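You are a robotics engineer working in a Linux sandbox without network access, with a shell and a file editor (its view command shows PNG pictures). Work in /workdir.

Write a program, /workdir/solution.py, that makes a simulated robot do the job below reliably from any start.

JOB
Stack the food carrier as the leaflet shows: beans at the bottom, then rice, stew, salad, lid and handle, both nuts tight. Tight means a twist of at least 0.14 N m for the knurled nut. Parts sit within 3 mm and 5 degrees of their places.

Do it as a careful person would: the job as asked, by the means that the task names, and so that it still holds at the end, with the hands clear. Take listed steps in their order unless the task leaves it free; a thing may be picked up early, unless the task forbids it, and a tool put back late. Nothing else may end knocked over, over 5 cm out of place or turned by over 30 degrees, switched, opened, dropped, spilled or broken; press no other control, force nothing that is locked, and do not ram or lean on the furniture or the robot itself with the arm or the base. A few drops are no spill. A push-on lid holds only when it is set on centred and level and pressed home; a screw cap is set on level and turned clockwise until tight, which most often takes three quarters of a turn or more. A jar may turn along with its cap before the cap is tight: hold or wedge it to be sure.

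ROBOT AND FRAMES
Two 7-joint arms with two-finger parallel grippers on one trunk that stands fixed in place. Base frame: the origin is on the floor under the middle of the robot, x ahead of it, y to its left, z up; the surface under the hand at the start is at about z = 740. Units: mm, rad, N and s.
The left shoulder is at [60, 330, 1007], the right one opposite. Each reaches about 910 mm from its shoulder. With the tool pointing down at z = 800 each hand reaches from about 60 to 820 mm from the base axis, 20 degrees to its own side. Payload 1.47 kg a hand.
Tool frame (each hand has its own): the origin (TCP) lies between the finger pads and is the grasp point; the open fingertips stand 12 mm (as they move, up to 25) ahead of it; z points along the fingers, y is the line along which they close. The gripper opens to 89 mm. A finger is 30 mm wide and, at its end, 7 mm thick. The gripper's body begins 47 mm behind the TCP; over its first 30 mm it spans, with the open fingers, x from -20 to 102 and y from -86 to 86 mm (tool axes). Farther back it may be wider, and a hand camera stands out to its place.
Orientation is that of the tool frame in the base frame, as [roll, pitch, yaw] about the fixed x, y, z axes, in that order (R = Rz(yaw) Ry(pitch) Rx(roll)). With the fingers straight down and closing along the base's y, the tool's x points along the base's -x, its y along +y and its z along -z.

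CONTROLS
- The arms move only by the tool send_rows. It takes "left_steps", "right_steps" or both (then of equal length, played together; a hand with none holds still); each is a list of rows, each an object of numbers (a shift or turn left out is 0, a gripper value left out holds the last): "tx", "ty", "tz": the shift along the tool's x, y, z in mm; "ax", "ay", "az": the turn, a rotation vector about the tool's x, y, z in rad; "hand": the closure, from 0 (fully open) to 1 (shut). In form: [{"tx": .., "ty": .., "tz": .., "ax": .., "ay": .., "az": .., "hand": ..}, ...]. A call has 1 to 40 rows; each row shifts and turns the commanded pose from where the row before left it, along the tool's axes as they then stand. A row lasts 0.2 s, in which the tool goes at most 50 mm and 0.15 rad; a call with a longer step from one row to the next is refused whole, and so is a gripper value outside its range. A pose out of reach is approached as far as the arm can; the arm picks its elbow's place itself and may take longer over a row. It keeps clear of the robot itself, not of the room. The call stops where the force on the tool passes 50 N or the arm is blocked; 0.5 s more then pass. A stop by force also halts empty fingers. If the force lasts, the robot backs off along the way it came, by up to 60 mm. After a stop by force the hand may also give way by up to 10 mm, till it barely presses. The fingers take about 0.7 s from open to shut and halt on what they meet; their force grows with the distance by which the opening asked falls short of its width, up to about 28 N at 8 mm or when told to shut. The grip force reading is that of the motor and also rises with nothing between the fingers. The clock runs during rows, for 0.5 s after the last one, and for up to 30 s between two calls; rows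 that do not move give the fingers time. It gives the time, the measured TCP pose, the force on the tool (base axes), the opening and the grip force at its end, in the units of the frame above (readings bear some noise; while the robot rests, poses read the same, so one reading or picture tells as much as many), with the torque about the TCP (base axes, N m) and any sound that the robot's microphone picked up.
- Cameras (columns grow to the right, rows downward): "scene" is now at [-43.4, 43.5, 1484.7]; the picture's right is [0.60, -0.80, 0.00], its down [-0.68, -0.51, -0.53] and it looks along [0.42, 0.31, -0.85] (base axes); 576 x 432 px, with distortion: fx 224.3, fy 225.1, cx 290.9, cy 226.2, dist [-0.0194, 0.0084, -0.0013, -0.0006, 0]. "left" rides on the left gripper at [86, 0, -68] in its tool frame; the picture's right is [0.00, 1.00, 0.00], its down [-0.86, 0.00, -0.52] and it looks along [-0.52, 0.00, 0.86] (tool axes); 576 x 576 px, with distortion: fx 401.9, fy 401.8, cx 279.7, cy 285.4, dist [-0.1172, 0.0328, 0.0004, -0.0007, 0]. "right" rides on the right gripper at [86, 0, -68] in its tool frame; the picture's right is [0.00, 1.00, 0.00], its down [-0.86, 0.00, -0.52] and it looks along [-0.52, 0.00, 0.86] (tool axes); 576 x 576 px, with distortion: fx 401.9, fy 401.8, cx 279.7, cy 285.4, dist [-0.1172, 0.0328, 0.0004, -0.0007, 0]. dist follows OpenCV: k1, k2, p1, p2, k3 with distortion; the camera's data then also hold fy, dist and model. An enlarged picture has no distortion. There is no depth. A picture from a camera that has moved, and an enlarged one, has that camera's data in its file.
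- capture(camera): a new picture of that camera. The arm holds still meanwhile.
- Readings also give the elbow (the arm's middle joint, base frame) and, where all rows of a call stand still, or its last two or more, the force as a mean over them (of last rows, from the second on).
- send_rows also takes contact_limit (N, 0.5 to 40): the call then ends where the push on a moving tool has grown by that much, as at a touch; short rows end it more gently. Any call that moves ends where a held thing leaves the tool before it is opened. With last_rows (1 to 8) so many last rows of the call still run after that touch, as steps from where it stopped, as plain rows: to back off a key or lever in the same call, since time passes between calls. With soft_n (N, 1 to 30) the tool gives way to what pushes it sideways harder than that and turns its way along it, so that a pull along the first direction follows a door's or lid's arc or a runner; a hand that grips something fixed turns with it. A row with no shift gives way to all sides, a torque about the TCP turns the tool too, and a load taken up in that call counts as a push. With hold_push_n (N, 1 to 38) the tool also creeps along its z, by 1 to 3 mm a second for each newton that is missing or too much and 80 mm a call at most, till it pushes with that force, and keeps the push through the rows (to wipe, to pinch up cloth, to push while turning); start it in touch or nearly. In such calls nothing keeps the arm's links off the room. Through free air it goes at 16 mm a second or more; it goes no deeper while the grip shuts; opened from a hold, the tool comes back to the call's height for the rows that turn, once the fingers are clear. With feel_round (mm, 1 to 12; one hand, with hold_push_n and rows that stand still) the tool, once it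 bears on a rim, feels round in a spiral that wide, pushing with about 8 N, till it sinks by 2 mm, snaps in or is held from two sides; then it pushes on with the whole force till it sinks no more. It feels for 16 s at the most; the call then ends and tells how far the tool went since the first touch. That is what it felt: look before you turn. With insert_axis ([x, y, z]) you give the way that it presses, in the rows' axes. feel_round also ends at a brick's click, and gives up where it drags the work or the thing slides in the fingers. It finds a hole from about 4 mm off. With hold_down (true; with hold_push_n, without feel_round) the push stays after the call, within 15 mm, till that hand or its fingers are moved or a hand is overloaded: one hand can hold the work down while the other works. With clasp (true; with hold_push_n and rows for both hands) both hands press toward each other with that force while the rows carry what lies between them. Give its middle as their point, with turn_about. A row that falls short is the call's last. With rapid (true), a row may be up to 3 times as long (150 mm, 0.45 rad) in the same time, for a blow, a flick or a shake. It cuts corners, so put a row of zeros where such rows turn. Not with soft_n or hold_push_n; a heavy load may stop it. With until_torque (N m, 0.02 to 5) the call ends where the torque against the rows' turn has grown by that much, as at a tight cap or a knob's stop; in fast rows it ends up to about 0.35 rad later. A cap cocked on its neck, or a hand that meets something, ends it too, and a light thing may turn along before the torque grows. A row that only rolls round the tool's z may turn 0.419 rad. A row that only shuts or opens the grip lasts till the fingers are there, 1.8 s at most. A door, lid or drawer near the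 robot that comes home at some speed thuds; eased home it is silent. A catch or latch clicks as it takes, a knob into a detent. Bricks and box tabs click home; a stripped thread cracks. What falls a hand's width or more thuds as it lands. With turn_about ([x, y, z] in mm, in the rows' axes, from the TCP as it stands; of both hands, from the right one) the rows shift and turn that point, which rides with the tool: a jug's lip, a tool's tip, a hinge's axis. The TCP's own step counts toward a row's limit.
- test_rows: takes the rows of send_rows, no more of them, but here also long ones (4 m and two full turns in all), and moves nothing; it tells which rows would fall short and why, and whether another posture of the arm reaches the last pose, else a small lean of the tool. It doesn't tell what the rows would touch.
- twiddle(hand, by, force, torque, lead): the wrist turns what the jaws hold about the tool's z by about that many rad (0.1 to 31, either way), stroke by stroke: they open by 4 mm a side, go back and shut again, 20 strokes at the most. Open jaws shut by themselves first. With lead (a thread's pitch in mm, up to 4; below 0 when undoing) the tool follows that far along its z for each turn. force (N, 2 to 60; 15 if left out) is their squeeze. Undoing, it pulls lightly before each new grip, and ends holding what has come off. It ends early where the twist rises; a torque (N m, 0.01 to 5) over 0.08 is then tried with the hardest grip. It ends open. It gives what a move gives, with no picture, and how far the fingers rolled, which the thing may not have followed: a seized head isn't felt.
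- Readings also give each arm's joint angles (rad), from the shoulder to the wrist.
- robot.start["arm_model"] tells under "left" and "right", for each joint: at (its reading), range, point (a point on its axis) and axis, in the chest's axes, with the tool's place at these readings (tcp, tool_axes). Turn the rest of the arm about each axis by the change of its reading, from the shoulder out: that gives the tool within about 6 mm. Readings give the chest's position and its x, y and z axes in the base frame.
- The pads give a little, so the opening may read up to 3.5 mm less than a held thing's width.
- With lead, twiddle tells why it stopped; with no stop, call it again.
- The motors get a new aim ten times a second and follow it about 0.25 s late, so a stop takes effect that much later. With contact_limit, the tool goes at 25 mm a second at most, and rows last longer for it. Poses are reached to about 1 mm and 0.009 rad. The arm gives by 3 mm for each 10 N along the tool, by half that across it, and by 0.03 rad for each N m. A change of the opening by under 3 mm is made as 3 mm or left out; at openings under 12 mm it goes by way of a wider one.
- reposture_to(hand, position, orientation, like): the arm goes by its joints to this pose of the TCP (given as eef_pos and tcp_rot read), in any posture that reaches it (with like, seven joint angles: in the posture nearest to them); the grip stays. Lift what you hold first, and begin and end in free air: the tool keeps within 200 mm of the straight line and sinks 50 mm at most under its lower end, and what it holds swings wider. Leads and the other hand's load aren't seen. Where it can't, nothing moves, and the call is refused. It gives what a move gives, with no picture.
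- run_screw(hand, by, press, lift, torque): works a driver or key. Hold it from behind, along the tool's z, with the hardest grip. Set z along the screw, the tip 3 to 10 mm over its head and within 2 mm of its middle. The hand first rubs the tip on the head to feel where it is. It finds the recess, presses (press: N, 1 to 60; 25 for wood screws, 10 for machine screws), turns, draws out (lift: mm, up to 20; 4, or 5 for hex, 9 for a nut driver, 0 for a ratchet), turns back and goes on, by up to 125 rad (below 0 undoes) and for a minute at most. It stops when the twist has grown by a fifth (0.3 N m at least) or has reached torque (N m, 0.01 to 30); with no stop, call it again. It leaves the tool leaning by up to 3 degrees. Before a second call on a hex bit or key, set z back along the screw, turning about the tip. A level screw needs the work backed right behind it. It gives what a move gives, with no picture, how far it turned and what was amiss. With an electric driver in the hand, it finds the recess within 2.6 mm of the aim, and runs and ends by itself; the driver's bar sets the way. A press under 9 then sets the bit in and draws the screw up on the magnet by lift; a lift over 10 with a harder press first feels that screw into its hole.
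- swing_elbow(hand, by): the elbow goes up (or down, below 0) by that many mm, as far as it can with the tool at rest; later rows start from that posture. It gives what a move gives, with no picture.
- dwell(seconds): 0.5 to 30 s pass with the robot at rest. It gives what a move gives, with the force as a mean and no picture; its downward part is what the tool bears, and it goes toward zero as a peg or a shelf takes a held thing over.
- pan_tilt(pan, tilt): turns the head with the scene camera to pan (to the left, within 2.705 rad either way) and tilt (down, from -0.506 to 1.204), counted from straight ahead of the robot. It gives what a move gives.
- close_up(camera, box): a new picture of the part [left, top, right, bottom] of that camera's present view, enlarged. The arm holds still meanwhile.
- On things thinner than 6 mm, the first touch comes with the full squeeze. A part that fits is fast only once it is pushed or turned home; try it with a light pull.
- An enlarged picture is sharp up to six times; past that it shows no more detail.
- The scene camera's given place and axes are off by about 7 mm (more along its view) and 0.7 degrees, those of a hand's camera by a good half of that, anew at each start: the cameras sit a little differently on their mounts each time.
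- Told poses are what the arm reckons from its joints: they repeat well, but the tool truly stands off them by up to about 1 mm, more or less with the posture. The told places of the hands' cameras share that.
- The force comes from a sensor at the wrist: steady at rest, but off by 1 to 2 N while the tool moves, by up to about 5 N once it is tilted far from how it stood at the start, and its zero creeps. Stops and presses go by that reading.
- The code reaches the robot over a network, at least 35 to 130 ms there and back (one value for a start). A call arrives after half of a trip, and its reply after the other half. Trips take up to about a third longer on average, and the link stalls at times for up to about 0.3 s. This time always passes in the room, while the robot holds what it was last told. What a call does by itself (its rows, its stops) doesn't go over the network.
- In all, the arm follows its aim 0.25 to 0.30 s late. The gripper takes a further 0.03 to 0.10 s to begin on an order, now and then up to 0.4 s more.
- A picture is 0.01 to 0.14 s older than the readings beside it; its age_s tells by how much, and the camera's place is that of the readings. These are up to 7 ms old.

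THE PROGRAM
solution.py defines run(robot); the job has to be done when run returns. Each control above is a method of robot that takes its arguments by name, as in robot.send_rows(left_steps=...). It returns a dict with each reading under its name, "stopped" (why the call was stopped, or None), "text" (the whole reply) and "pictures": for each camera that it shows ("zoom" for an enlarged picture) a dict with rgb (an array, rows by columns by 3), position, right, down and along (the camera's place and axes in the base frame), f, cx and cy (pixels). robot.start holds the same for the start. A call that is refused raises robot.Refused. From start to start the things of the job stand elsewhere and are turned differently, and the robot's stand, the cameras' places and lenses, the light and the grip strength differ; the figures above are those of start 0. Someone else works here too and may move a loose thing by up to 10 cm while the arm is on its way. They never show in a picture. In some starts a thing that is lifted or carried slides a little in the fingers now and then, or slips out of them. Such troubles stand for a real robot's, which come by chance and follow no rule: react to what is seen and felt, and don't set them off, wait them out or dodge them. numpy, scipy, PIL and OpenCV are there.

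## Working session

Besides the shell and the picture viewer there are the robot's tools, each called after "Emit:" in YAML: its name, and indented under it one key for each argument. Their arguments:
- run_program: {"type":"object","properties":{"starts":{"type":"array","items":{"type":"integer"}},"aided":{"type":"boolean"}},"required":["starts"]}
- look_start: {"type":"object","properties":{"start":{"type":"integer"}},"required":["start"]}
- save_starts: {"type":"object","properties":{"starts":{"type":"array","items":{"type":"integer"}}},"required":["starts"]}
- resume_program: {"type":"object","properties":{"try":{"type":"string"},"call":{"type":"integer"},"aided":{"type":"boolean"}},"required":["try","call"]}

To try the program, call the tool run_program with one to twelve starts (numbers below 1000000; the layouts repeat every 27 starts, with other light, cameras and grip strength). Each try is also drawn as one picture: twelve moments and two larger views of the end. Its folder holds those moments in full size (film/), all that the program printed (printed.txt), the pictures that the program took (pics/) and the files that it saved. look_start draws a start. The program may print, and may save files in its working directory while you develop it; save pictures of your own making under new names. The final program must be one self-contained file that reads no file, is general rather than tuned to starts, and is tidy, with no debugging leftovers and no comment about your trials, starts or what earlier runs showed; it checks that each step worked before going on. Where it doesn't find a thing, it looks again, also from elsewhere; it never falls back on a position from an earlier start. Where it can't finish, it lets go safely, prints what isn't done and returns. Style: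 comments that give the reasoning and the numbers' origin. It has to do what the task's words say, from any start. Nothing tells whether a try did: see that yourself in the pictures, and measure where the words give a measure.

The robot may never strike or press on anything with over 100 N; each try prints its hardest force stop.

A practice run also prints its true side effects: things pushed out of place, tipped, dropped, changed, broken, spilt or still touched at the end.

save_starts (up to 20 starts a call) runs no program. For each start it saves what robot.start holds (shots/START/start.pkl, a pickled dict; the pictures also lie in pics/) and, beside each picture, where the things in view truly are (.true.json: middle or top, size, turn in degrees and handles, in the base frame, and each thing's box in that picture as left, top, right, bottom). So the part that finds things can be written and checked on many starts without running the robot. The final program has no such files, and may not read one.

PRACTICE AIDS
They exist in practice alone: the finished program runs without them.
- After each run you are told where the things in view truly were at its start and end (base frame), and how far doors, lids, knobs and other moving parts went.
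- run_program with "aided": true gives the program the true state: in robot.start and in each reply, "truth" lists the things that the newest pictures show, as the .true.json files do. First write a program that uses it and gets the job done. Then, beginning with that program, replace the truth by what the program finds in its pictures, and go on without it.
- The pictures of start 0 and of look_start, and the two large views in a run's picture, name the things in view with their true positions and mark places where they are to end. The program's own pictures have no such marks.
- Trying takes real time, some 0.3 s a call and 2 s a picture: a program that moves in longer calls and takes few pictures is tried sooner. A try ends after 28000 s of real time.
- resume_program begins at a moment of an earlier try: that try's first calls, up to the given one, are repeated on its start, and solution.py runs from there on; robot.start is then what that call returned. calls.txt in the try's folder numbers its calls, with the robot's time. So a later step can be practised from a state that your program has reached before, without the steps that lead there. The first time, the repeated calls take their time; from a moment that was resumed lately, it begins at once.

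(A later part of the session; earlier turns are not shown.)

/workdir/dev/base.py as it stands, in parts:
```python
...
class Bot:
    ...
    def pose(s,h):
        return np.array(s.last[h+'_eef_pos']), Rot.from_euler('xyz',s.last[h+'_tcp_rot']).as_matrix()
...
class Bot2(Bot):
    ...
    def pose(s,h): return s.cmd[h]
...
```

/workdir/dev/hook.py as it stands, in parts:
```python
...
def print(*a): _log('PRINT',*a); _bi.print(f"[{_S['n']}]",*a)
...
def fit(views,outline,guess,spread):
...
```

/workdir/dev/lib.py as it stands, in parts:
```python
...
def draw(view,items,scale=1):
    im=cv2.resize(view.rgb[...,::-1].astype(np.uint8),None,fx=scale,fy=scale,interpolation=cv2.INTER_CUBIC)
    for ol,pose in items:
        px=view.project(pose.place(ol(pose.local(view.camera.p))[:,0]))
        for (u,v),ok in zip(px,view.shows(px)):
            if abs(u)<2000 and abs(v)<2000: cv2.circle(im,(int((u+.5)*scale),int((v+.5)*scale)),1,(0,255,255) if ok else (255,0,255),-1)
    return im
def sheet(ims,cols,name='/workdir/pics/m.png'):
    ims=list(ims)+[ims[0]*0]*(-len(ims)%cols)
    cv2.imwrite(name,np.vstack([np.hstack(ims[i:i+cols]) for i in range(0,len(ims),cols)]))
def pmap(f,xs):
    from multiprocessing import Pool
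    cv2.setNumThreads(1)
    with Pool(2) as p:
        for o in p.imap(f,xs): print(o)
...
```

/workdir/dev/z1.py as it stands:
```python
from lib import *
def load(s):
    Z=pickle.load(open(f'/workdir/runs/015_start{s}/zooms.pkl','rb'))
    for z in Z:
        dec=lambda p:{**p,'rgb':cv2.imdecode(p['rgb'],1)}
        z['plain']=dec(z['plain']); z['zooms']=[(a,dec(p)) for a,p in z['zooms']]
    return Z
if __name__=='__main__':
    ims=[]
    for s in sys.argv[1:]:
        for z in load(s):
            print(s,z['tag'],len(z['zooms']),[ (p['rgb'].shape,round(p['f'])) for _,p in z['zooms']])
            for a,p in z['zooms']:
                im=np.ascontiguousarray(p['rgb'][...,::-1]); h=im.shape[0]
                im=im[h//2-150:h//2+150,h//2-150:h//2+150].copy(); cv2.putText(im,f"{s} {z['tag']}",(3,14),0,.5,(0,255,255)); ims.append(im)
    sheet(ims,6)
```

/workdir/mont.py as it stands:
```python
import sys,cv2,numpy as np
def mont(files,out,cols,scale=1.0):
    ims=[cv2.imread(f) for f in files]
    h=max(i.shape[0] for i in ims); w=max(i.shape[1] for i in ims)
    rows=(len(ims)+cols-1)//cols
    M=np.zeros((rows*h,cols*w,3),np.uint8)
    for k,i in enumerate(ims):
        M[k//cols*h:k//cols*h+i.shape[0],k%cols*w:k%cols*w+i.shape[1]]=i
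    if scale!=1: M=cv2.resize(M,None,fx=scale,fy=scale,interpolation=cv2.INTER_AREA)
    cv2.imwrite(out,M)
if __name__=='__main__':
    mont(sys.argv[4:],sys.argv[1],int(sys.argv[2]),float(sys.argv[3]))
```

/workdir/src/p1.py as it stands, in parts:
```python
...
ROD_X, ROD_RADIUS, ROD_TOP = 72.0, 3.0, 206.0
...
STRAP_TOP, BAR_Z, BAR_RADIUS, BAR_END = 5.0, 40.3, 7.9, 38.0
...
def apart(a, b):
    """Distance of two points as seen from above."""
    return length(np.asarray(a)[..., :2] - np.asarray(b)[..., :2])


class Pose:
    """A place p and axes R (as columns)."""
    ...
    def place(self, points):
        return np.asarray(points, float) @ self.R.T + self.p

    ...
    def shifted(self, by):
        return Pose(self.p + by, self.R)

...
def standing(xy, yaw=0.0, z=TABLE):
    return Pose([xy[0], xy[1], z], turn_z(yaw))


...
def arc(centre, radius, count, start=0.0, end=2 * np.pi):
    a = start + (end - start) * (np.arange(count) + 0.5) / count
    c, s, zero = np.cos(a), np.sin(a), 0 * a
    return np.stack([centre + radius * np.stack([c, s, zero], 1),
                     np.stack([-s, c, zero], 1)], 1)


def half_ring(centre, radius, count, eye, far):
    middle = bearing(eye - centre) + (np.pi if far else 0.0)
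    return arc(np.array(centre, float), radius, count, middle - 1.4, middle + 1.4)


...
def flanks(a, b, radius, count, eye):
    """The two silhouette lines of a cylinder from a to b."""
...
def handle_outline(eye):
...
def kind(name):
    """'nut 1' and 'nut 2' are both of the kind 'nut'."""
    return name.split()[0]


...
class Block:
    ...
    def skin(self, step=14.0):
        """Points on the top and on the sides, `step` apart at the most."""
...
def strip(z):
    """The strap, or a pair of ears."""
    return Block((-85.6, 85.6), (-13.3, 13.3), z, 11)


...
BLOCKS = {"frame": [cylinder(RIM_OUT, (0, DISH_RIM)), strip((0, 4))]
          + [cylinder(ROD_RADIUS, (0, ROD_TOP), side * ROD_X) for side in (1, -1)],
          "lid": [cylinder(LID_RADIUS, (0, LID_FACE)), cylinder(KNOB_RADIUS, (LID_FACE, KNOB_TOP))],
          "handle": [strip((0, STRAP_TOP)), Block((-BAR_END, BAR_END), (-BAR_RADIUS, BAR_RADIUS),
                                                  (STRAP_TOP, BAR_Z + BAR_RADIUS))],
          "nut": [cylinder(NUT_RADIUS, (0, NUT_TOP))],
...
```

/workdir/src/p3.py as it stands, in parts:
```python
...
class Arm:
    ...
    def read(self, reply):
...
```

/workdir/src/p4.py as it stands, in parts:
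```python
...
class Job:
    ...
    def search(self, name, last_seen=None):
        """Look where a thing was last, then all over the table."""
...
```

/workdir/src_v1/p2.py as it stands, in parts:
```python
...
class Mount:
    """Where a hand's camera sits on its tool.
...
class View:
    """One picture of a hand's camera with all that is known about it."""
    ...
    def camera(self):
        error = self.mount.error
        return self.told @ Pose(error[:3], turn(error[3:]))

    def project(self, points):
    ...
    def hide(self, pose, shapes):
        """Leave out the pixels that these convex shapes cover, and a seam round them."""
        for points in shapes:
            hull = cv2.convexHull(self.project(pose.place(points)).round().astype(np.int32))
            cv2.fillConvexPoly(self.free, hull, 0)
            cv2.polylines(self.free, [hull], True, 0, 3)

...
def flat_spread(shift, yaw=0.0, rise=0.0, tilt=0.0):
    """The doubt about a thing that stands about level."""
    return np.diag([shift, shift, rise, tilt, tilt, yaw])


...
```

View /workdir/pics/m.png

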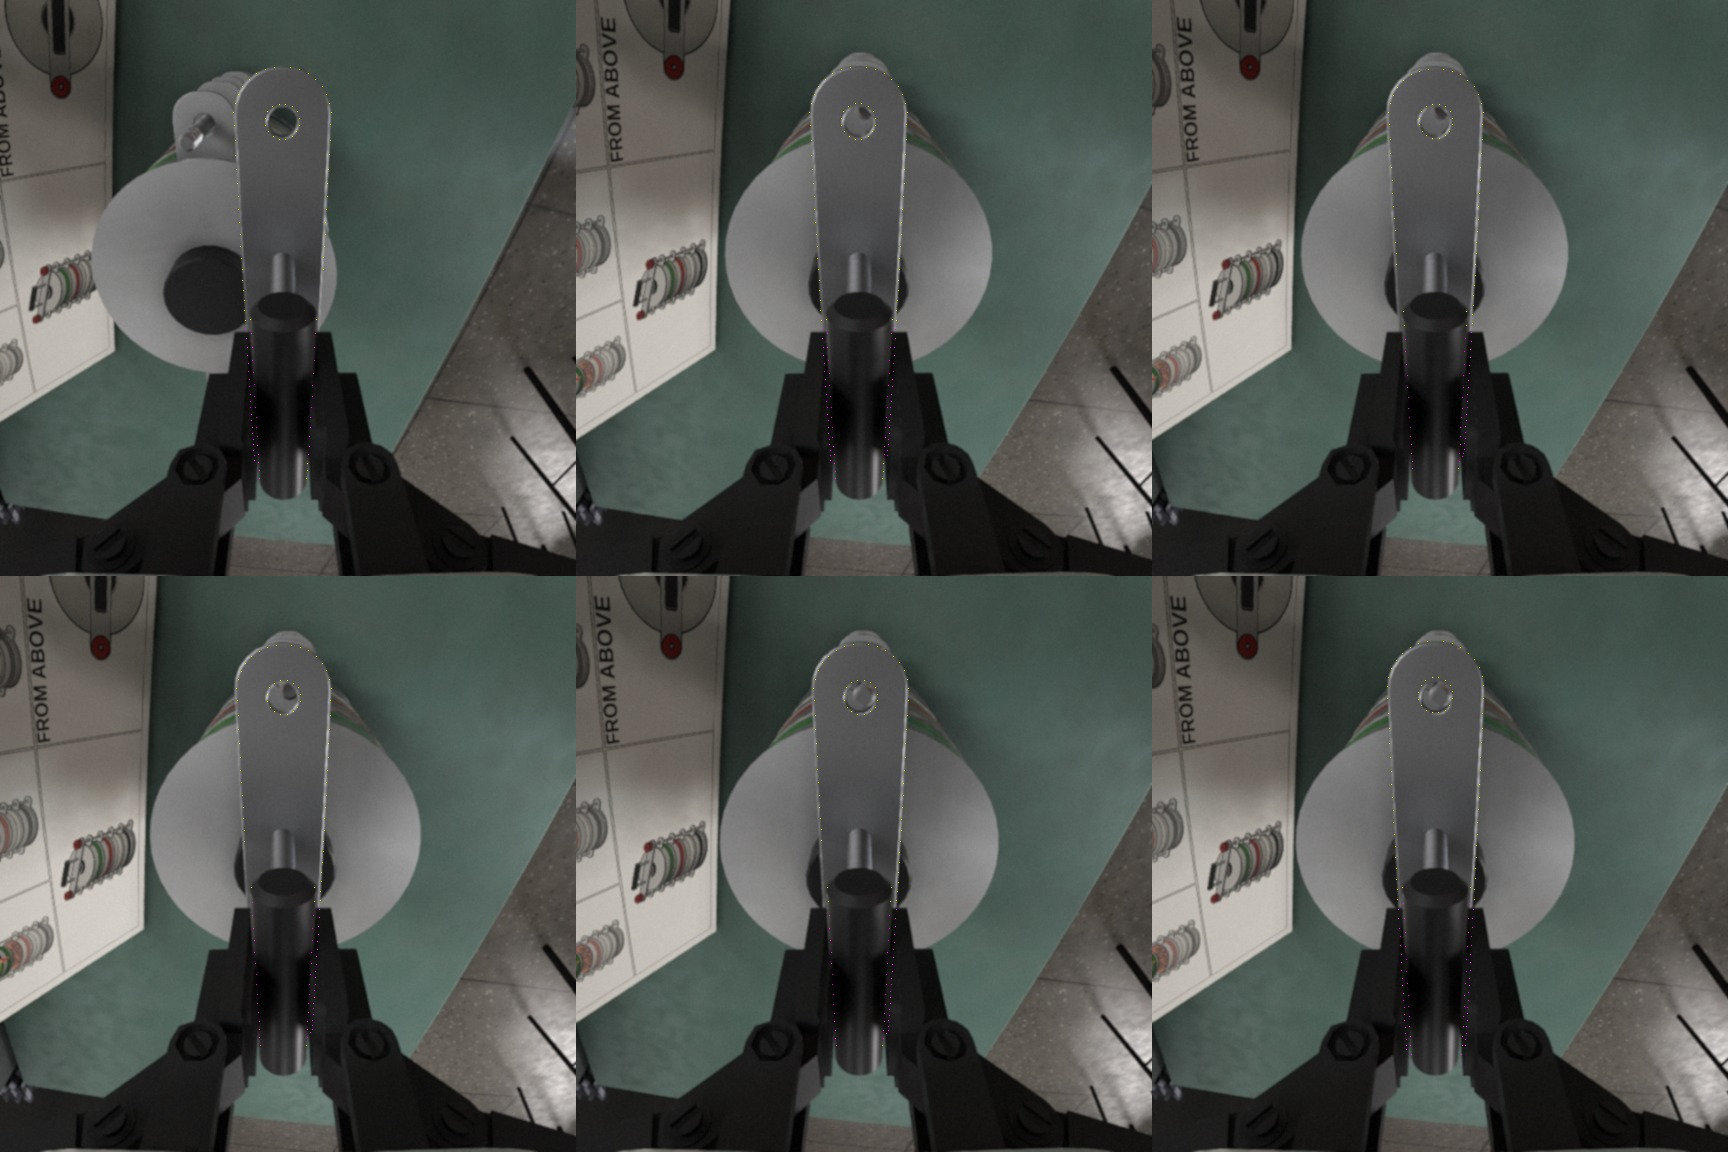

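```bash
cd /workdir/dev && cat > z2.py <<'EOF'
from z1 import *
def views(z):
    st=z['state']; m=Mount(); m.told=[Pose(*st['told'])]*20; m.error=st['err']; m.known=True
    tool=Pose(*z['tool']); out=[]
    for a,p in z['zooms']:
        v=View(p,m,tool,z['opening']); v.free[:]=1
        if z['held']: v.hide(v.tool@Pose(*z['in_hand']),[b.skin() for b in BLOCKS[kind(z['held'])]])
        out.append((a,v))
    return Pose(*st['places']['frame']),out
def tip_outline(eye,rf=1.95,rs=2.95,zs=1.0):
    e=[arc([0,0,0],rf,32)]
    if apart(eye,[0,0])<0.8*eye[2]: e.append(half_ring([0,0,-zs],rs,16,eye,far=True))
    e.append(flanks([0,0,-15],[0,0,-1],2.95,8,eye))
    return np.vstack(e)
def one(s):
    o=[];ims=[]; last=None
    for z in load(s):
        if z['tag']==last: continue
        last=z['tag']
        fr,V=views(z)
        for a,v in V:
            tip=standing(fr.place([a*ROD_X,0,0]),z=946.)
            if apart(v.camera.p,tip.p)>0.8*(v.camera.p[2]-946): continue
            rs=[fit([v],tip_outline,tip.shifted(np.array([dx,dy,0])),flat_spread(2.)) for dx,dy in((0,0),(2,2),(-2,2),(2,-2),(-2,-2))]
            b=max(rs,key=lambda r:r.quality)
            n=sum(apart(r.pose.p,b.pose.p)<.3 for r in rs)
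            o.append(f"{z['tag'][:1]}{z['tag'].split(' ',1)[1][:3]} q{b.quality:.2f} n{n} d{apart(b.pose.p,tip.p):.1f}")
            im=draw(v,[(tip_outline,b.pose)]); c=v.project(b.pose.p).astype(int); im=cv2.copyMakeBorder(im,80,80,80,80,0)[c[1]:c[1]+160,c[0]:c[0]+160].copy()
            cv2.putText(im,f"{s} {b.quality:.2f} n{n}",(3,14),0,.45,(0,255,255)); ims.append(im)
    pickle.dump(ims,open(f'/tmp/z{s}.pkl','wb'))
    return f"{s}: "+' | '.join(o)
if __name__=='__main__':
    S=[29,30,31,32,33,34,38,46,50,51]; pmap(one,S)
    sheet([im for s in S for im in pickle.load(open(f'/tmp/z{s}.pkl','rb'))],12)
EOF
time python z2.py
```

```text
29: rbea q0.84 n5 d0.4 | iste q0.77 n4 d0.7 | rsal q0.98 n4 d2.4 | rlid q0.97 n5 d0.3 | rhan q0.92 n5 d0.1 | rnut q0.89 n4 d0.1 | rnut q0.94 n3 d1.0
30: rbea q0.81 n5 d0.2 | rsal q0.84 n5 d0.3 | rlid q0.86 n4 d0.0 | ilid q0.86 n3 d0.1 | rhan q0.95 n5 d0.1 | rnut q0.92 n5 d0.1 | rnut q0.86 n5 d0.5
31: rbea q0.86 n5 d0.0 | iste q0.97 n5 d0.1 | rsal q0.98 n5 d0.2 | rlid q0.95 n4 d0.4 | ilid q0.95 n5 d0.7 | rhan q0.98 n5 d0.1 | rnut q0.83 n4 d0.9 | rnut q0.84 n5 d0.7
32: rbea q0.83 n5 d1.1 | iste q0.78 n5 d0.3 | rsal q0.92 n5 d0.3 | rlid q0.97 n5 d0.8 | ilid q0.75 n4 d0.6 | rhan q0.95 n4 d2.4
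33: rbea q0.89 n5 d0.5 | iste q0.89 n5 d0.7 | rsal q0.88 n5 d0.2 | rlid q0.92 n3 d0.7 | ilid q0.92 n3 d0.8 | rhan q0.91 n5 d0.0 | rnut q0.88 n5 d1.0 | rnut q0.88 n5 d1.5
34: rbea q0.89 n5 d1.4 | rsal q0.77 n5 d0.2 | rlid q0.89 n5 d0.2 | rhan q0.91 n5 d0.1 | rnut q0.84 n4 d1.1
38: rbea q0.84 n5 d0.4 | rsal q0.95 n5 d0.4 | rlid q1.00 n5 d0.5 | ilid q0.98 n5 d0.7 | rhan q0.98 n5 d0.3 | rnut q0.84 n4 d0.1 | rnut q0.83 n3 d1.3
46: rbea q0.94 n5 d0.4 | rsal q0.95 n5 d0.6 | rlid q0.92 n4 d0.5 | ilid q0.86 n2 d0.2
50: rbea q0.94 n4 d0.8 | rsal q0.92 n5 d0.7 | rlid q0.92 n5 d0.4 | ilid q0.98 n5 d0.4 | rhan q0.97 n5 d0.2 | rnut q0.84 n4 d0.9 | rnut q0.91 n5 d0.2
51: rbea q0.81 n5 d0.2 | rsal q0.83 n5 d0.2 | rlid q0.95 n4 d0.7 | ilid q0.81 n4 d0.3 | rhan q0.91 n4 d0.7 | rnut q0.75 n4 d2.6 | rnut q0.88 n5 d0.3
real	0m4.672s
user	0m8.288s
sys	0m0.317s
```

View /workdir/pics/m.png

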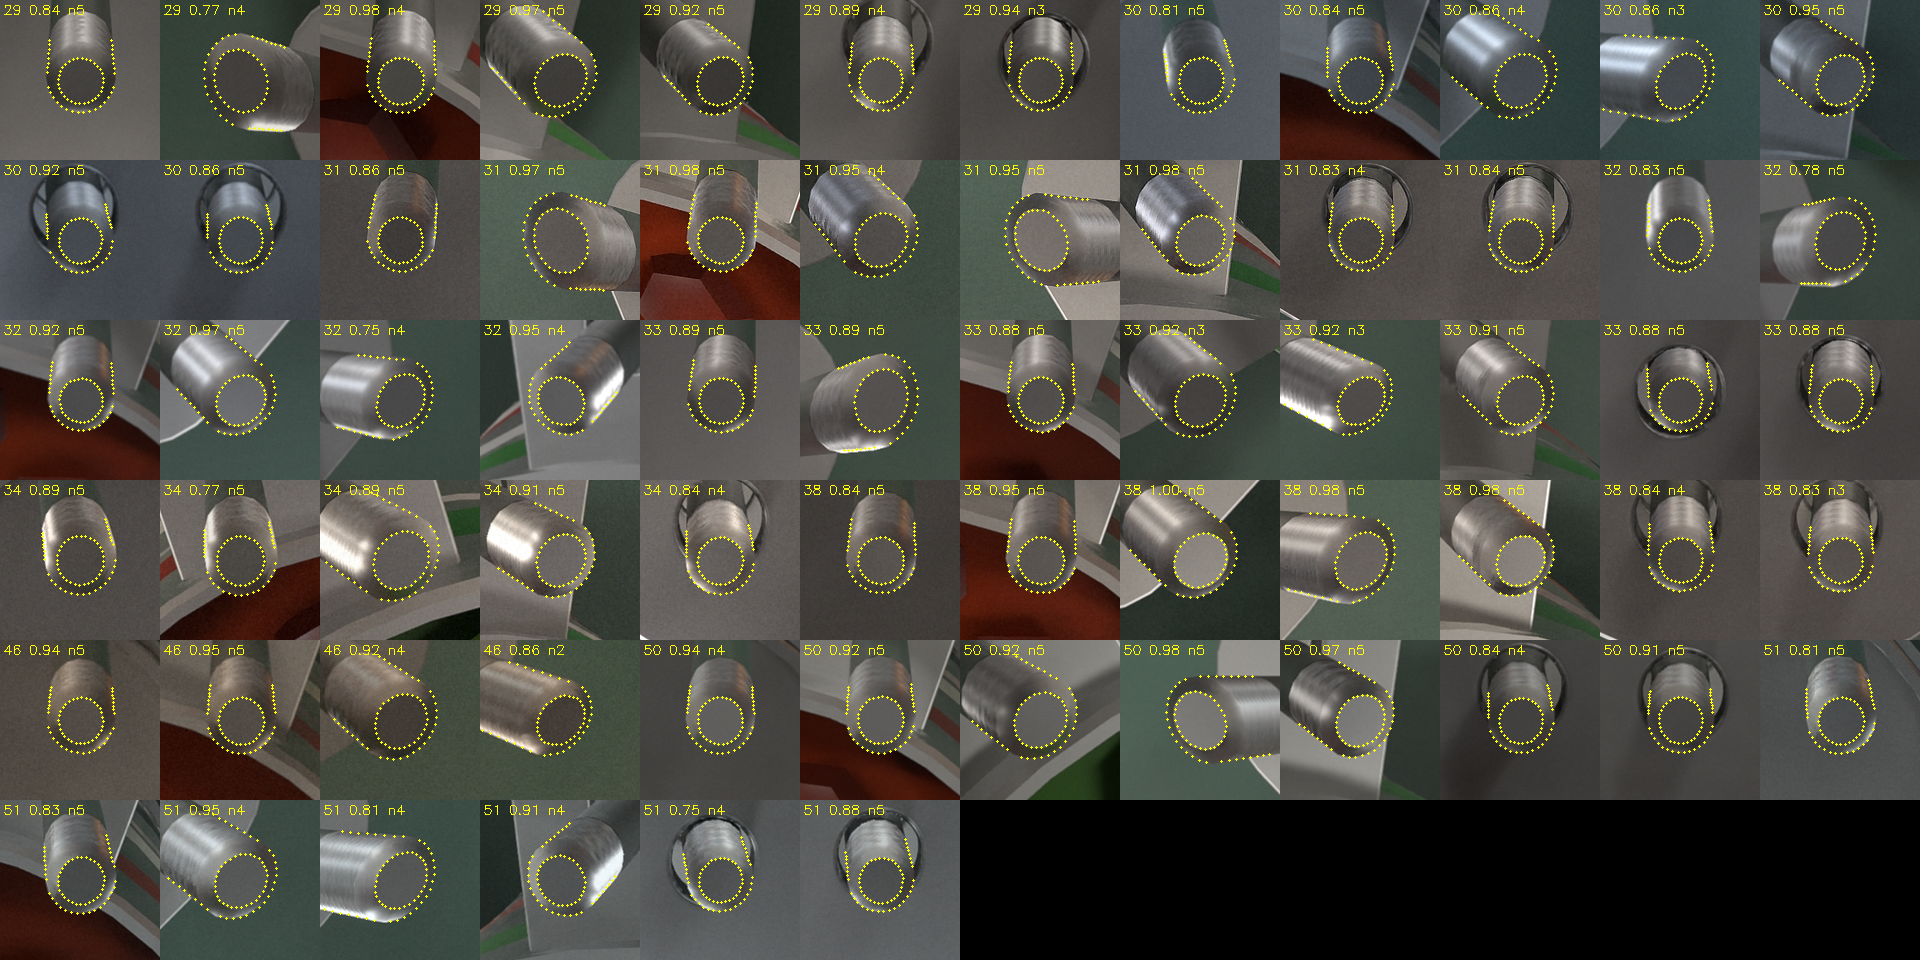

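```bash
cd /workdir
cat > dev/tr.py <<'EOF'
import sys,re,glob
for f in sorted(sum([glob.glob(f'/workdir/runs/{r}_start*/log.txt') for r in sys.argv[1:]],[]),key=lambda f:(f.split('/')[3][:3],int(f.split('start')[1].split('/')[0]))):
    L=open(f).read().split('\n'); stage=None; z=None; o=[]
    for l in L:
        m=re.search(r'>> (\w+)',l)
        if m: stage=m[1]
        m=re.search(r'send_rows \d+ .*?\[([-\d.]+), ([-\d.]+), ([-\d.]+)\] J7',l)
        if m: z=float(m[3])
        if 'PRINT' in l and 'both nuts' not in l: o.append(f"{l[1:4].strip()}:{stage}@{z:.0f} "+l.split('PRINT ')[1][:60].replace('stopped in ','').replace('the ',''))
    print(f.split('/')[3],' | '.join(o))
EOF
python dev/tr.py 014 015
```

```text
014_start0 87:carry@810 stew: row 7 (left hand): held thing left  | 154:carry@793 lid: row 5 (left hand): held thing left t
014_start1 
014_start13 27:carry@1003 beans: row 9 (left hand): held thing left the
014_start29 137:carry@797 lid: row 4 (left hand): held thing left t | 192:carry@1012 handle: handle has slid in fingers | 394:lower@978 nut 2: nut sticks 7 mm over its seat | 464:lower@977 nut 2: nut sticks 6 mm over its seat | 534:lower@976 nut 2: nut sticks 6 mm over its seat | 604:lower@976 nut 2: nut sticks 6 mm over its seat
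014_start41 
014_start51 25:carry@810 beans: row 7 (left hand): held thing left the | 43:sight_rod@1019 beans: beans doesn't lie in fingers as it should | 58:carry@809 beans: beans doesn't lie in fingers as it should | 71:carry@809 beans: beans doesn't lie in fingers as it should | 84:carry@810 beans: beans doesn't lie in fingers as it should | 97:carry@809 beans: beans doesn't lie in fingers as it should | 110:carry@810 beans: beans doesn't lie in fingers as it should | 123:carry@810 beans: beans doesn't lie in fingers as it should | 127:let_go@1100 Not in place: beans, rice, stew, salad, lid, handle, nut 1, 
015_start29 30:sight_rod@1018 beans: beans doesn't lie in fingers as it should | 46:carry@811 beans: row 5 (left hand): held thing left the | 87:carry@812 rice: fingers have lost their hold on rice | 219:lower@956 salad: salad sticks 32 mm over its seat | 318:carry@1010 handle: handle has slid in fingers | 411:screw@1120 nut 1: nut is nowhere to be seen | 436:screw@1120 nut 1: nut is nowhere to be seen
015_start30 
015_start31 55:carry@1016 rice: rice has slid in fingers | 134:carry@909 salad: row 5 (left hand): held thing left the | 302:screw@1119 nut 1: nut is nowhere to be seen
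015_start32 245:lower@992 handle: handle sticks 15 mm over its seat | 487:lower@981 handle: handle sticks 3 mm over its seat | 549:withdraw@1099 Not in place: handle, nut 1, nut 2
015_start33 161:carry@884 lid: row 5 (left hand): held thing left t | 209:carry@1009 handle: handle has slid in fingers
015_start34 143:carry@795 lid: row 11 (left hand): held thing left  | 156:carry@792 lid: row 5 (left hand): held thing left t | 336:sight_rod@1021 nut 2: rod isn't where it was | 358:let_go@1120 nut 2: frame is nowhere to be seen | 376:let_go@1120 nut 2: frame is nowhere to be seen | 394:let_go@1120 nut 2: frame is nowhere to be seen | 412:let_go@1120 nut 2: frame is nowhere to be seen | 430:let_go@1122 nut 2: frame is nowhere to be seen | 448:let_go@1119 nut 2: frame is nowhere to be seen | 466:let_go@1120 nut 2: frame is nowhere to be seen | 467:withdraw@1100 Not in place: nut 2
015_start38 18:pick@834 beans: beans isn't where it was | 91:carry@811 stew: row 6 (left hand): held thing left  | 140:sight_rod@1016 salad: salad doesn't lie in fingers as it should | 187:carry@796 lid: row 11 (left hand): held thing left 
015_start46 197:carry@895 handle: row 5 (left hand): held thing left th | 217:carry@1120 handle: handle is nowhere to be seen | 237:carry@1120 handle: handle is nowhere to be seen | 257:carry@1120 handle: handle is nowhere to be seen | 277:carry@1120 handle: handle is nowhere to be seen | 297:carry@1119 handle: handle is nowhere to be seen | 317:carry@1119 handle: handle is nowhere to be seen | 337:carry@1120 handle: handle is nowhere to be seen | 338:withdraw@1100 Not in place: handle, nut 1, nut 2
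015_start50 
015_start51 113:carry@810 salad: row 6 (left hand): held thing left the | 407:screw@964 nut 1: nut doesn't get tight
```

```bash
cd /workdir && f(){ awk -v a=$2 -v b=$3 '{n=substr($0,2,3)+0} n>=a&&n<=b' runs/$1/log.txt | cut -c1-${4:-200}; }; f 015_start38 14 19 260; echo; f 015_start38 136 140 170| grep -v truth; echo; f 015_start29 26 30 170 | grep -v truth; echo; f 015_start29 84 90 170 | grep -v truth
```

```text
[ 14    29]    truth frame(692,372,740,y-82,t0) beans(505,133,740,y121,t0) rice(715,598,740,y-82,t0) stew(563,640,740,y-84,t0) salad(704,177,740,y-92,t0) lid(794,793,740,y-24,t0) handle(559,443,740,y-97,t0) nut(531,-26,740,y-110,t0) nut(715,6,740,y163,t0)
[ 14    29] mount [-1.11 -2.05  3.12] [0.04 7.01 4.71] {'lid': [792.0, 792.0], 'nut 1': [714.0, 6.0], 'salad': [703.0, 177.0], 'rice': [713.0, 597.0], 'beans': [504.0, 134.0], 'stew': [561.0, 639.0], 'handle': [558.0, 443.0], 'nut 2': [528.0, -26.0], 'frame': 
[ 14    29] >> assemble beans
[ 14    29] >> pick beans
[ 15    35] send_rows 21  [466.3, 92.1, 988.9] J7 -0.202 F [0.4, 0.2, -0.1] M [-0.04, 0.05, 0.0] w 26.7 
[ 16    35]    truth frame(692,372,740,y-82,t0) beans(505,133,740,y121,t0) rice(715,598,740,y-82,t0) stew(563,640,740,y-84,t0) salad(704,177,740,y-92,t0) lid(794,793,740,y-24,t0) handle(559,443,740,y-97,t0) nut(531,-26,740,y-110,t0) nut(715,6,740,y163,t0)
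[ 17    37] send_rows 5  [466.6, 92.1, 833.5] J7 -0.044 F [-0.1, -0.1, 0.0] M [0.03, -0.02, 0.01] w 26.7 
[ 18    37]    truth frame(692,372,740,y-82,t0) beans(558,103,740,y119,t0) rice(715,598,740,y-82,t0) stew(563,640,740,y-84,t0) salad(704,177,740,y-92,t0) lid(794,793,740,y-24,t0) handle(559,443,740,y-97,t0) nut(531,-26,740,y-110,t0) nut(715,6,740,y163,t0)
[ 18    37]    fit pick beans q0.17 s0.79 at [505.1 131.8 740.1] yaw120.5 tilt0.0 d [ 1.  -1.8  0.1] [ 0.   0.  -0.1] ov0
[ 18    37] PRINT beans: the beans isn't where it was
[ 19    40] send_rows 11  [421.1, 170.2, 1120.0] J7 -0.321 F [-0.2, 0.0, 0.0] M [0.0, -0.02, -0.02] w 88.8 

[136   206]    fit see_load salad q0.89 s0.58 at [643.  220.7 756. ] yaw99.1 tilt0.2 d [-0.1 -0.2  0.1] [-0.2  0.2 -0. ] ov56
[137   210] send_rows 12  [592.7, 194.5, 1014.9] J7 -0.614 F [-0.1, 0.0, -1.7] M [-0.05, 0.05, 0.0] w 5.0 
[138   210]    fit see_load salad q0.86 s0.58 at [641.9 220.5 960.9] yaw99.2 tilt0.4 d [-0.2  0.  -0.1] [0.  0.2 0.1] ov57
[138   210] >> sight_rod
[139   214] send_rows 17  [676.3, 350.0, 1016.1] J7 -0.853 F [-0.2, 0.1, -1.5] M [-0.04, 0.04, 0.0] w 4.0 
[140   214]    fit see_load salad q0.48 s0.59 at [725.4 375.9 960.3] yaw99.0 tilt0.3 d [-0.1 -0.4 -2.4] [-0.3  0.2 -0.1] ov58
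[140   214]    fit see_load salad q0.47 s0.59 at [725.3 376.  960.1] yaw99.2 tilt0.2 d [-0.2 -0.2 -2.5] [-0.2  0.2  0.1] ov59
[140   214]    fit see_load salad q0.49 s0.58 at [725.3 376.3 959.9] yaw98.8 tilt0.1 d [-0.3  0.1  3.2] [-0.1  0.1 -0.3] ov60
[140   214]    fit see_load salad q0.42 s0.59 at [726.3 376.5 959.7] yaw99.0 tilt0.8 d [0.6 0.1 9.1] [-0.1 -0.6 -0.2] ov61
[140   214]    fit see_load salad q0.46 s0.58 at [726.2 373.6 961.9] yaw97.4 tilt1.1 d [ 0.7 -2.6 -6.7] [-1.2  0.1 -1.8] ov62
[140   214]    fit see_load salad q0.54 s0.59 at [725.4 375.8 960.3] yaw96.9 tilt0.3 d [-2.   2.9 -2.6] [ 4.7  2.7 -2.2] ov63
[140   214]    fit see_load salad q0.46 s0.59 at [725.6 375.7 960.4] yaw98.7 tilt0.5 d [-1.8  2.8  3.5] [ 4.6  2.6 -0.3] ov64
[140   214]    fit see_load salad q0.48 s0.62 at [730.3 369.2 951.1] yaw100.4 tilt9.7 d [ 2.8 -3.7  0.2] [-4.1 -0.4  1.4] ov65
[140   214]    fit see_load salad q0.28 s0.53 at [728.3 370.3 967.4] yaw100.1 tilt7.3 d [ 1.1 -2.6 -1.6] [-1.9  0.6  1. ] ov66
[140   214]    fit see_load salad q0.50 s0.59 at [725.1 376.3 959.9] yaw99.1 tilt0.2 d [ 1.4 -3.3 -2.8] [-5.2 -2.4 -0.2] ov67
[140   214]    fit see_load salad q0.40 s0.60 at [723.8 377.7 958.4] yaw99.9 tilt1.1 d [ 0.  -1.9  1.6] [-4.8 -1.5  0.7] ov68
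[140   214]    fit see_load salad q0.32 s0.62 at [724.8 380.8 954.5] yaw99.6 tilt6.4 d [0.9 1.1 3.8] [ 1.1 -0.8  0.4] ov69
[140   214]    fit see_load salad q0.47 s0.38 at [723.1 379.6 969.4] yaw97.3 tilt6.8 d [-0.5  0.   0.6] [ 1.5 -0.6 -2. ] ov70
[140   214] PRINT salad: the salad doesn't lie in the fingers as it should
[140   214] >> set_down

[ 26    49]    fit see_load beans q0.89 s0.59 at [402.5 290.5 756. ] yaw-163.2 tilt0.4 d [ 0.3 -0.2 -0.1] [-0.2 -0.3 -0.1] ov2
[ 27    52] send_rows 12  [433.8, 245.5, 1017.9] J7 0.89 F [0.1, -0.4, -3.3] M [-0.1, -0.09, 0.0] w 4.9 
[ 28    52]    fit see_load beans q0.85 s0.59 at [402.  291.  961.9] yaw-163.3 tilt0.6 d [ 0.1 -0.1 -0.1] [-0.1 -0.1 -0. ] ov3
[ 28    52] >> sight_rod
[ 29    57] send_rows 22  [563.2, 524.1, 1017.8] J7 0.194 F [0.0, -0.3, -3.5] M [-0.11, -0.11, 0.0] w 4.3 
[ 30    57]    fit see_load beans q0.36 s0.60 at [531.5 570.3 960.3] yaw-162.9 tilt0.5 d [ 0.6  0.1 -2.4] [ 0.1 -0.3 -0. ] ov4
[ 30    57]    fit see_load beans q0.51 s0.61 at [531.3 569.8 958.1] yaw-163.4 tilt1.3 d [ 0.5 -0.4 -4.6] [-0.  -1.1 -0.4] ov5
[ 30    57]    fit see_load beans q0.51 s0.61 at [531.2 569.9 958.1] yaw-162.3 tilt1.2 d [ 0.4 -0.3  1.3] [ 0.1 -1.   0.6] ov6
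[ 30    57]    fit see_load beans q0.54 s0.61 at [530.1 569.6 957.3] yaw-164.3 tilt0.8 d [-0.6 -0.6  6.5] [-0.  -0.6 -1.4] ov7
[ 30    57]    fit see_load beans q0.43 s0.59 at [533.3 572.8 962.4] yaw-161.6 tilt2.2 d [ 2.4  2.8 -6.4] [ 2.  -0.8  1.3] ov8
[ 30    57]    fit see_load beans q0.39 s0.56 at [535.8 573.1 963.2] yaw-163.8 tilt4.8 d [1.7 0.6 0.2] [-1.5  0.4 -0.8] ov9
[ 30    57]    fit see_load beans q0.53 s0.61 at [531.5 570.1 958.4] yaw-165.0 tilt1.3 d [-2.5 -2.4  1.4] [-2.9  3.6 -2. ] ov10
[ 30    57]    fit see_load beans q0.57 s0.61 at [530.9 569.6 957.9] yaw-165.4 tilt1.1 d [-3.  -3.   6.8] [-3.2  3.8 -2.4] ov11
[ 30    57]    fit see_load beans q0.43 s0.56 at [537.1 573.4 964.1] yaw-164.3 tilt5.1 d [ 2.9  1.  -4.9] [-1.8 -0.1 -1.4] ov12
[ 30    57]    fit see_load beans q0.39 s0.61 at [529.5 568.6 961.1] yaw-164.4 tilt1.8 d [ 1.8  0.8 -1.8] [ 2.2 -3.1 -1.5] ov13
[ 30    57]    fit see_load beans q0.49 s0.62 at [530.8 569.6 957.7] yaw-163.3 tilt1.1 d [3.3 1.7 0.9] [ 3.2 -5.5 -0.4] ov14
[ 30    57]    fit see_load beans q0.40 s0.63 at [528.5 569.5 955.1] yaw-164.0 tilt2.2 d [1.1 1.6 4.3] [ 2.  -2.7 -1.2] ov15
[ 30    57]    fit see_load beans q0.36 s0.53 at [527.5 567.8 968.6] yaw-163.8 tilt6.6 d [-0.2  0.1 -0.3] [ 1.   1.6 -1. ] ov16
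[ 30    57] PRINT beans: the beans doesn't lie in the fingers as it should
[ 30    57] >> set_down

[ 84   145] send_rows 1  [512.3, 764.9, 794.5] J7 -0.058 F [0.1, -0.5, 0.0] M [0.09, 0.02, 0.01] w 26.5 
[ 85   146] send_rows 1  [512.4, 764.9, 794.5] J7 -0.058 F [0.1, -0.7, 0.1] M [0.07, 0.0, 0.0] w 4.9 
[ 85   146] >> carry
[ 86   148] send_rows 5  [512.3, 764.7, 811.6] J7 -0.04 F [0.4, -0.1, 1.6] M [0.11, -0.01, 0.01] w 0.0 
[ 87   148] PRINT rice: the fingers have lost their hold on the rice
[ 88   152] send_rows 12  [492.2, 681.7, 1119.7] J7 0.162 F [0.5, -1.1, -0.1] M [0.16, 0.06, 0.1] w 88.7 
[ 89   152] >> pick rice
[ 90   155] send_rows 6  [510.4, 766.3, 989.8] J7 0.026 F [0.1, -0.5, 0.2] M [0.09, 0.02, 0.0] w 26.5 
```

```bash
cd /workdir && python mont.py pics/m.png 2 1.4 runs/015_start38/ov5{7,8}.jpg runs/015_start29/ov{3,4}.jpg;  f(){ awk -v a=$2 -v b=$3 '{n=substr($0,2,3)+0} n>=a&&n<=b' runs/$1/log.txt | cut -c1-${4:-200}; }; f 015_start38 138 140 260 | grep truth; f 015_start29 28 30 260 | grep truth
```

```text
[138   210]    truth frame(693,373,740,y-81,t0) beans(694,373,745,y99,t0) rice(693,374,785,y-82,t0) stew(694,372,825,y-81,t0) salad(642,220,961,y-81,t0) lid(794,793,740,y-24,t0) handle(559,443,740,y-97,t0) nut(531,-26,740,y-110,t0) nut(715,6,740,y163,t0)
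[140   214]    truth frame(693,373,740,y-81,t0) beans(694,373,745,y99,t0) rice(693,374,785,y-82,t0) stew(694,372,825,y-81,t0) salad(726,375,959,y-76,t0) lid(794,793,740,y-24,t0) handle(559,443,740,y-97,t0) nut(531,-26,740,y-110,t0) nut(715,6,740,y163,t0)
[ 28    52]    truth frame(539,533,740,y17,t0) beans(402,291,961,y17,t0) rice(561,736,740,y-101,t0) stew(385,728,740,y-96,t0) salad(575,314,740,y-89,t0) lid(563,971,740,y-49,t0) handle(362,513,740,y99,t0) nut(375,178,740,y-27,t0) nut(583,84,740,y111,t0)
[ 30    57]    truth frame(539,533,740,y17,t0) beans(531,568,955,y22,t1) rice(561,736,740,y-101,t0) stew(385,728,740,y-96,t0) salad(575,314,740,y-89,t0) lid(563,971,740,y-49,t0) handle(362,513,740,y99,t0) nut(375,178,740,y-27,t0) nut(583,84,740,y111,t0)
```

View /workdir/pics/m.png

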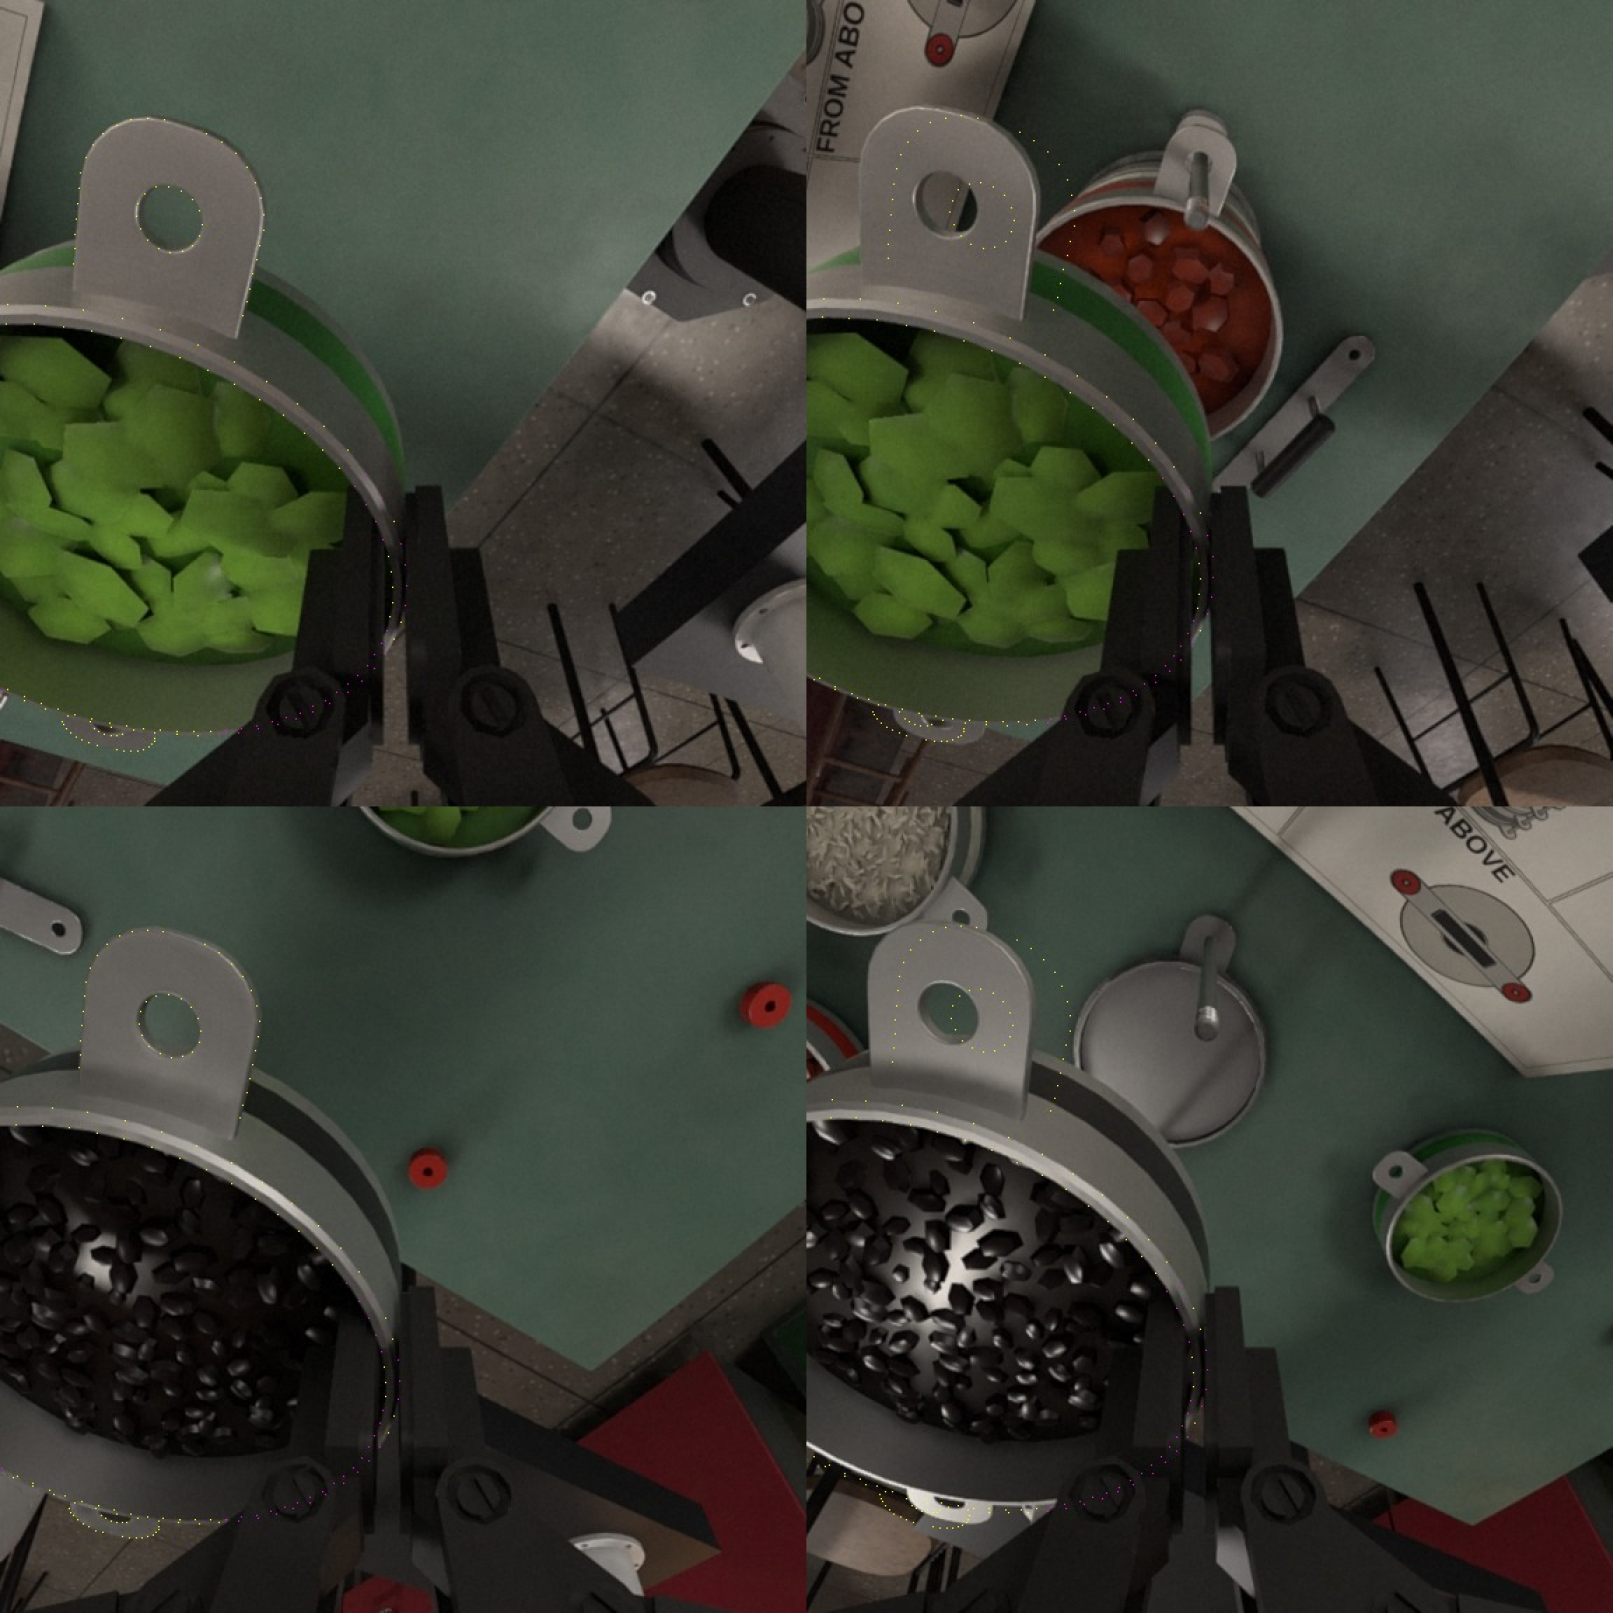

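```bash
cd /workdir/dev && cat > h1.py <<'EOF'
from z1 import *
def plain(z):
    st=z['state']; m=Mount(); m.told=[Pose(*st['told'])]*20; m.error=st['err']; m.known=True
    return View(z['plain'],m,Pose(*z['tool']),z['opening'])
def ring_x(x,r,n):
    a=arc([0,0,0],r,n)[:,:,[2,0,1]]; a[:,0]+=[x,0,BAR_Z]; return a
def ol(eye):
    s=np.sign(eye[0]); return np.vstack([handle_outline(eye),ring_x(s*38,6,24),ring_x(s*36,7.9,24),flanks([s*30,0,5],[s*30,0,33],3,8,eye)])
if __name__=='__main__':
  ims=[]
  for s in (32,31,38):
    z=[z for z in load(s) if z['tag']=='rod handle'][0]; v=plain(z); P=v.tool@Pose(*z['in_hand'])
    ims.append(draw(v,[(ol,P)],4)[200:1500,880:1400])
  sheet(ims,3)
EOF
python h1.py
```

```text
(no output)
```

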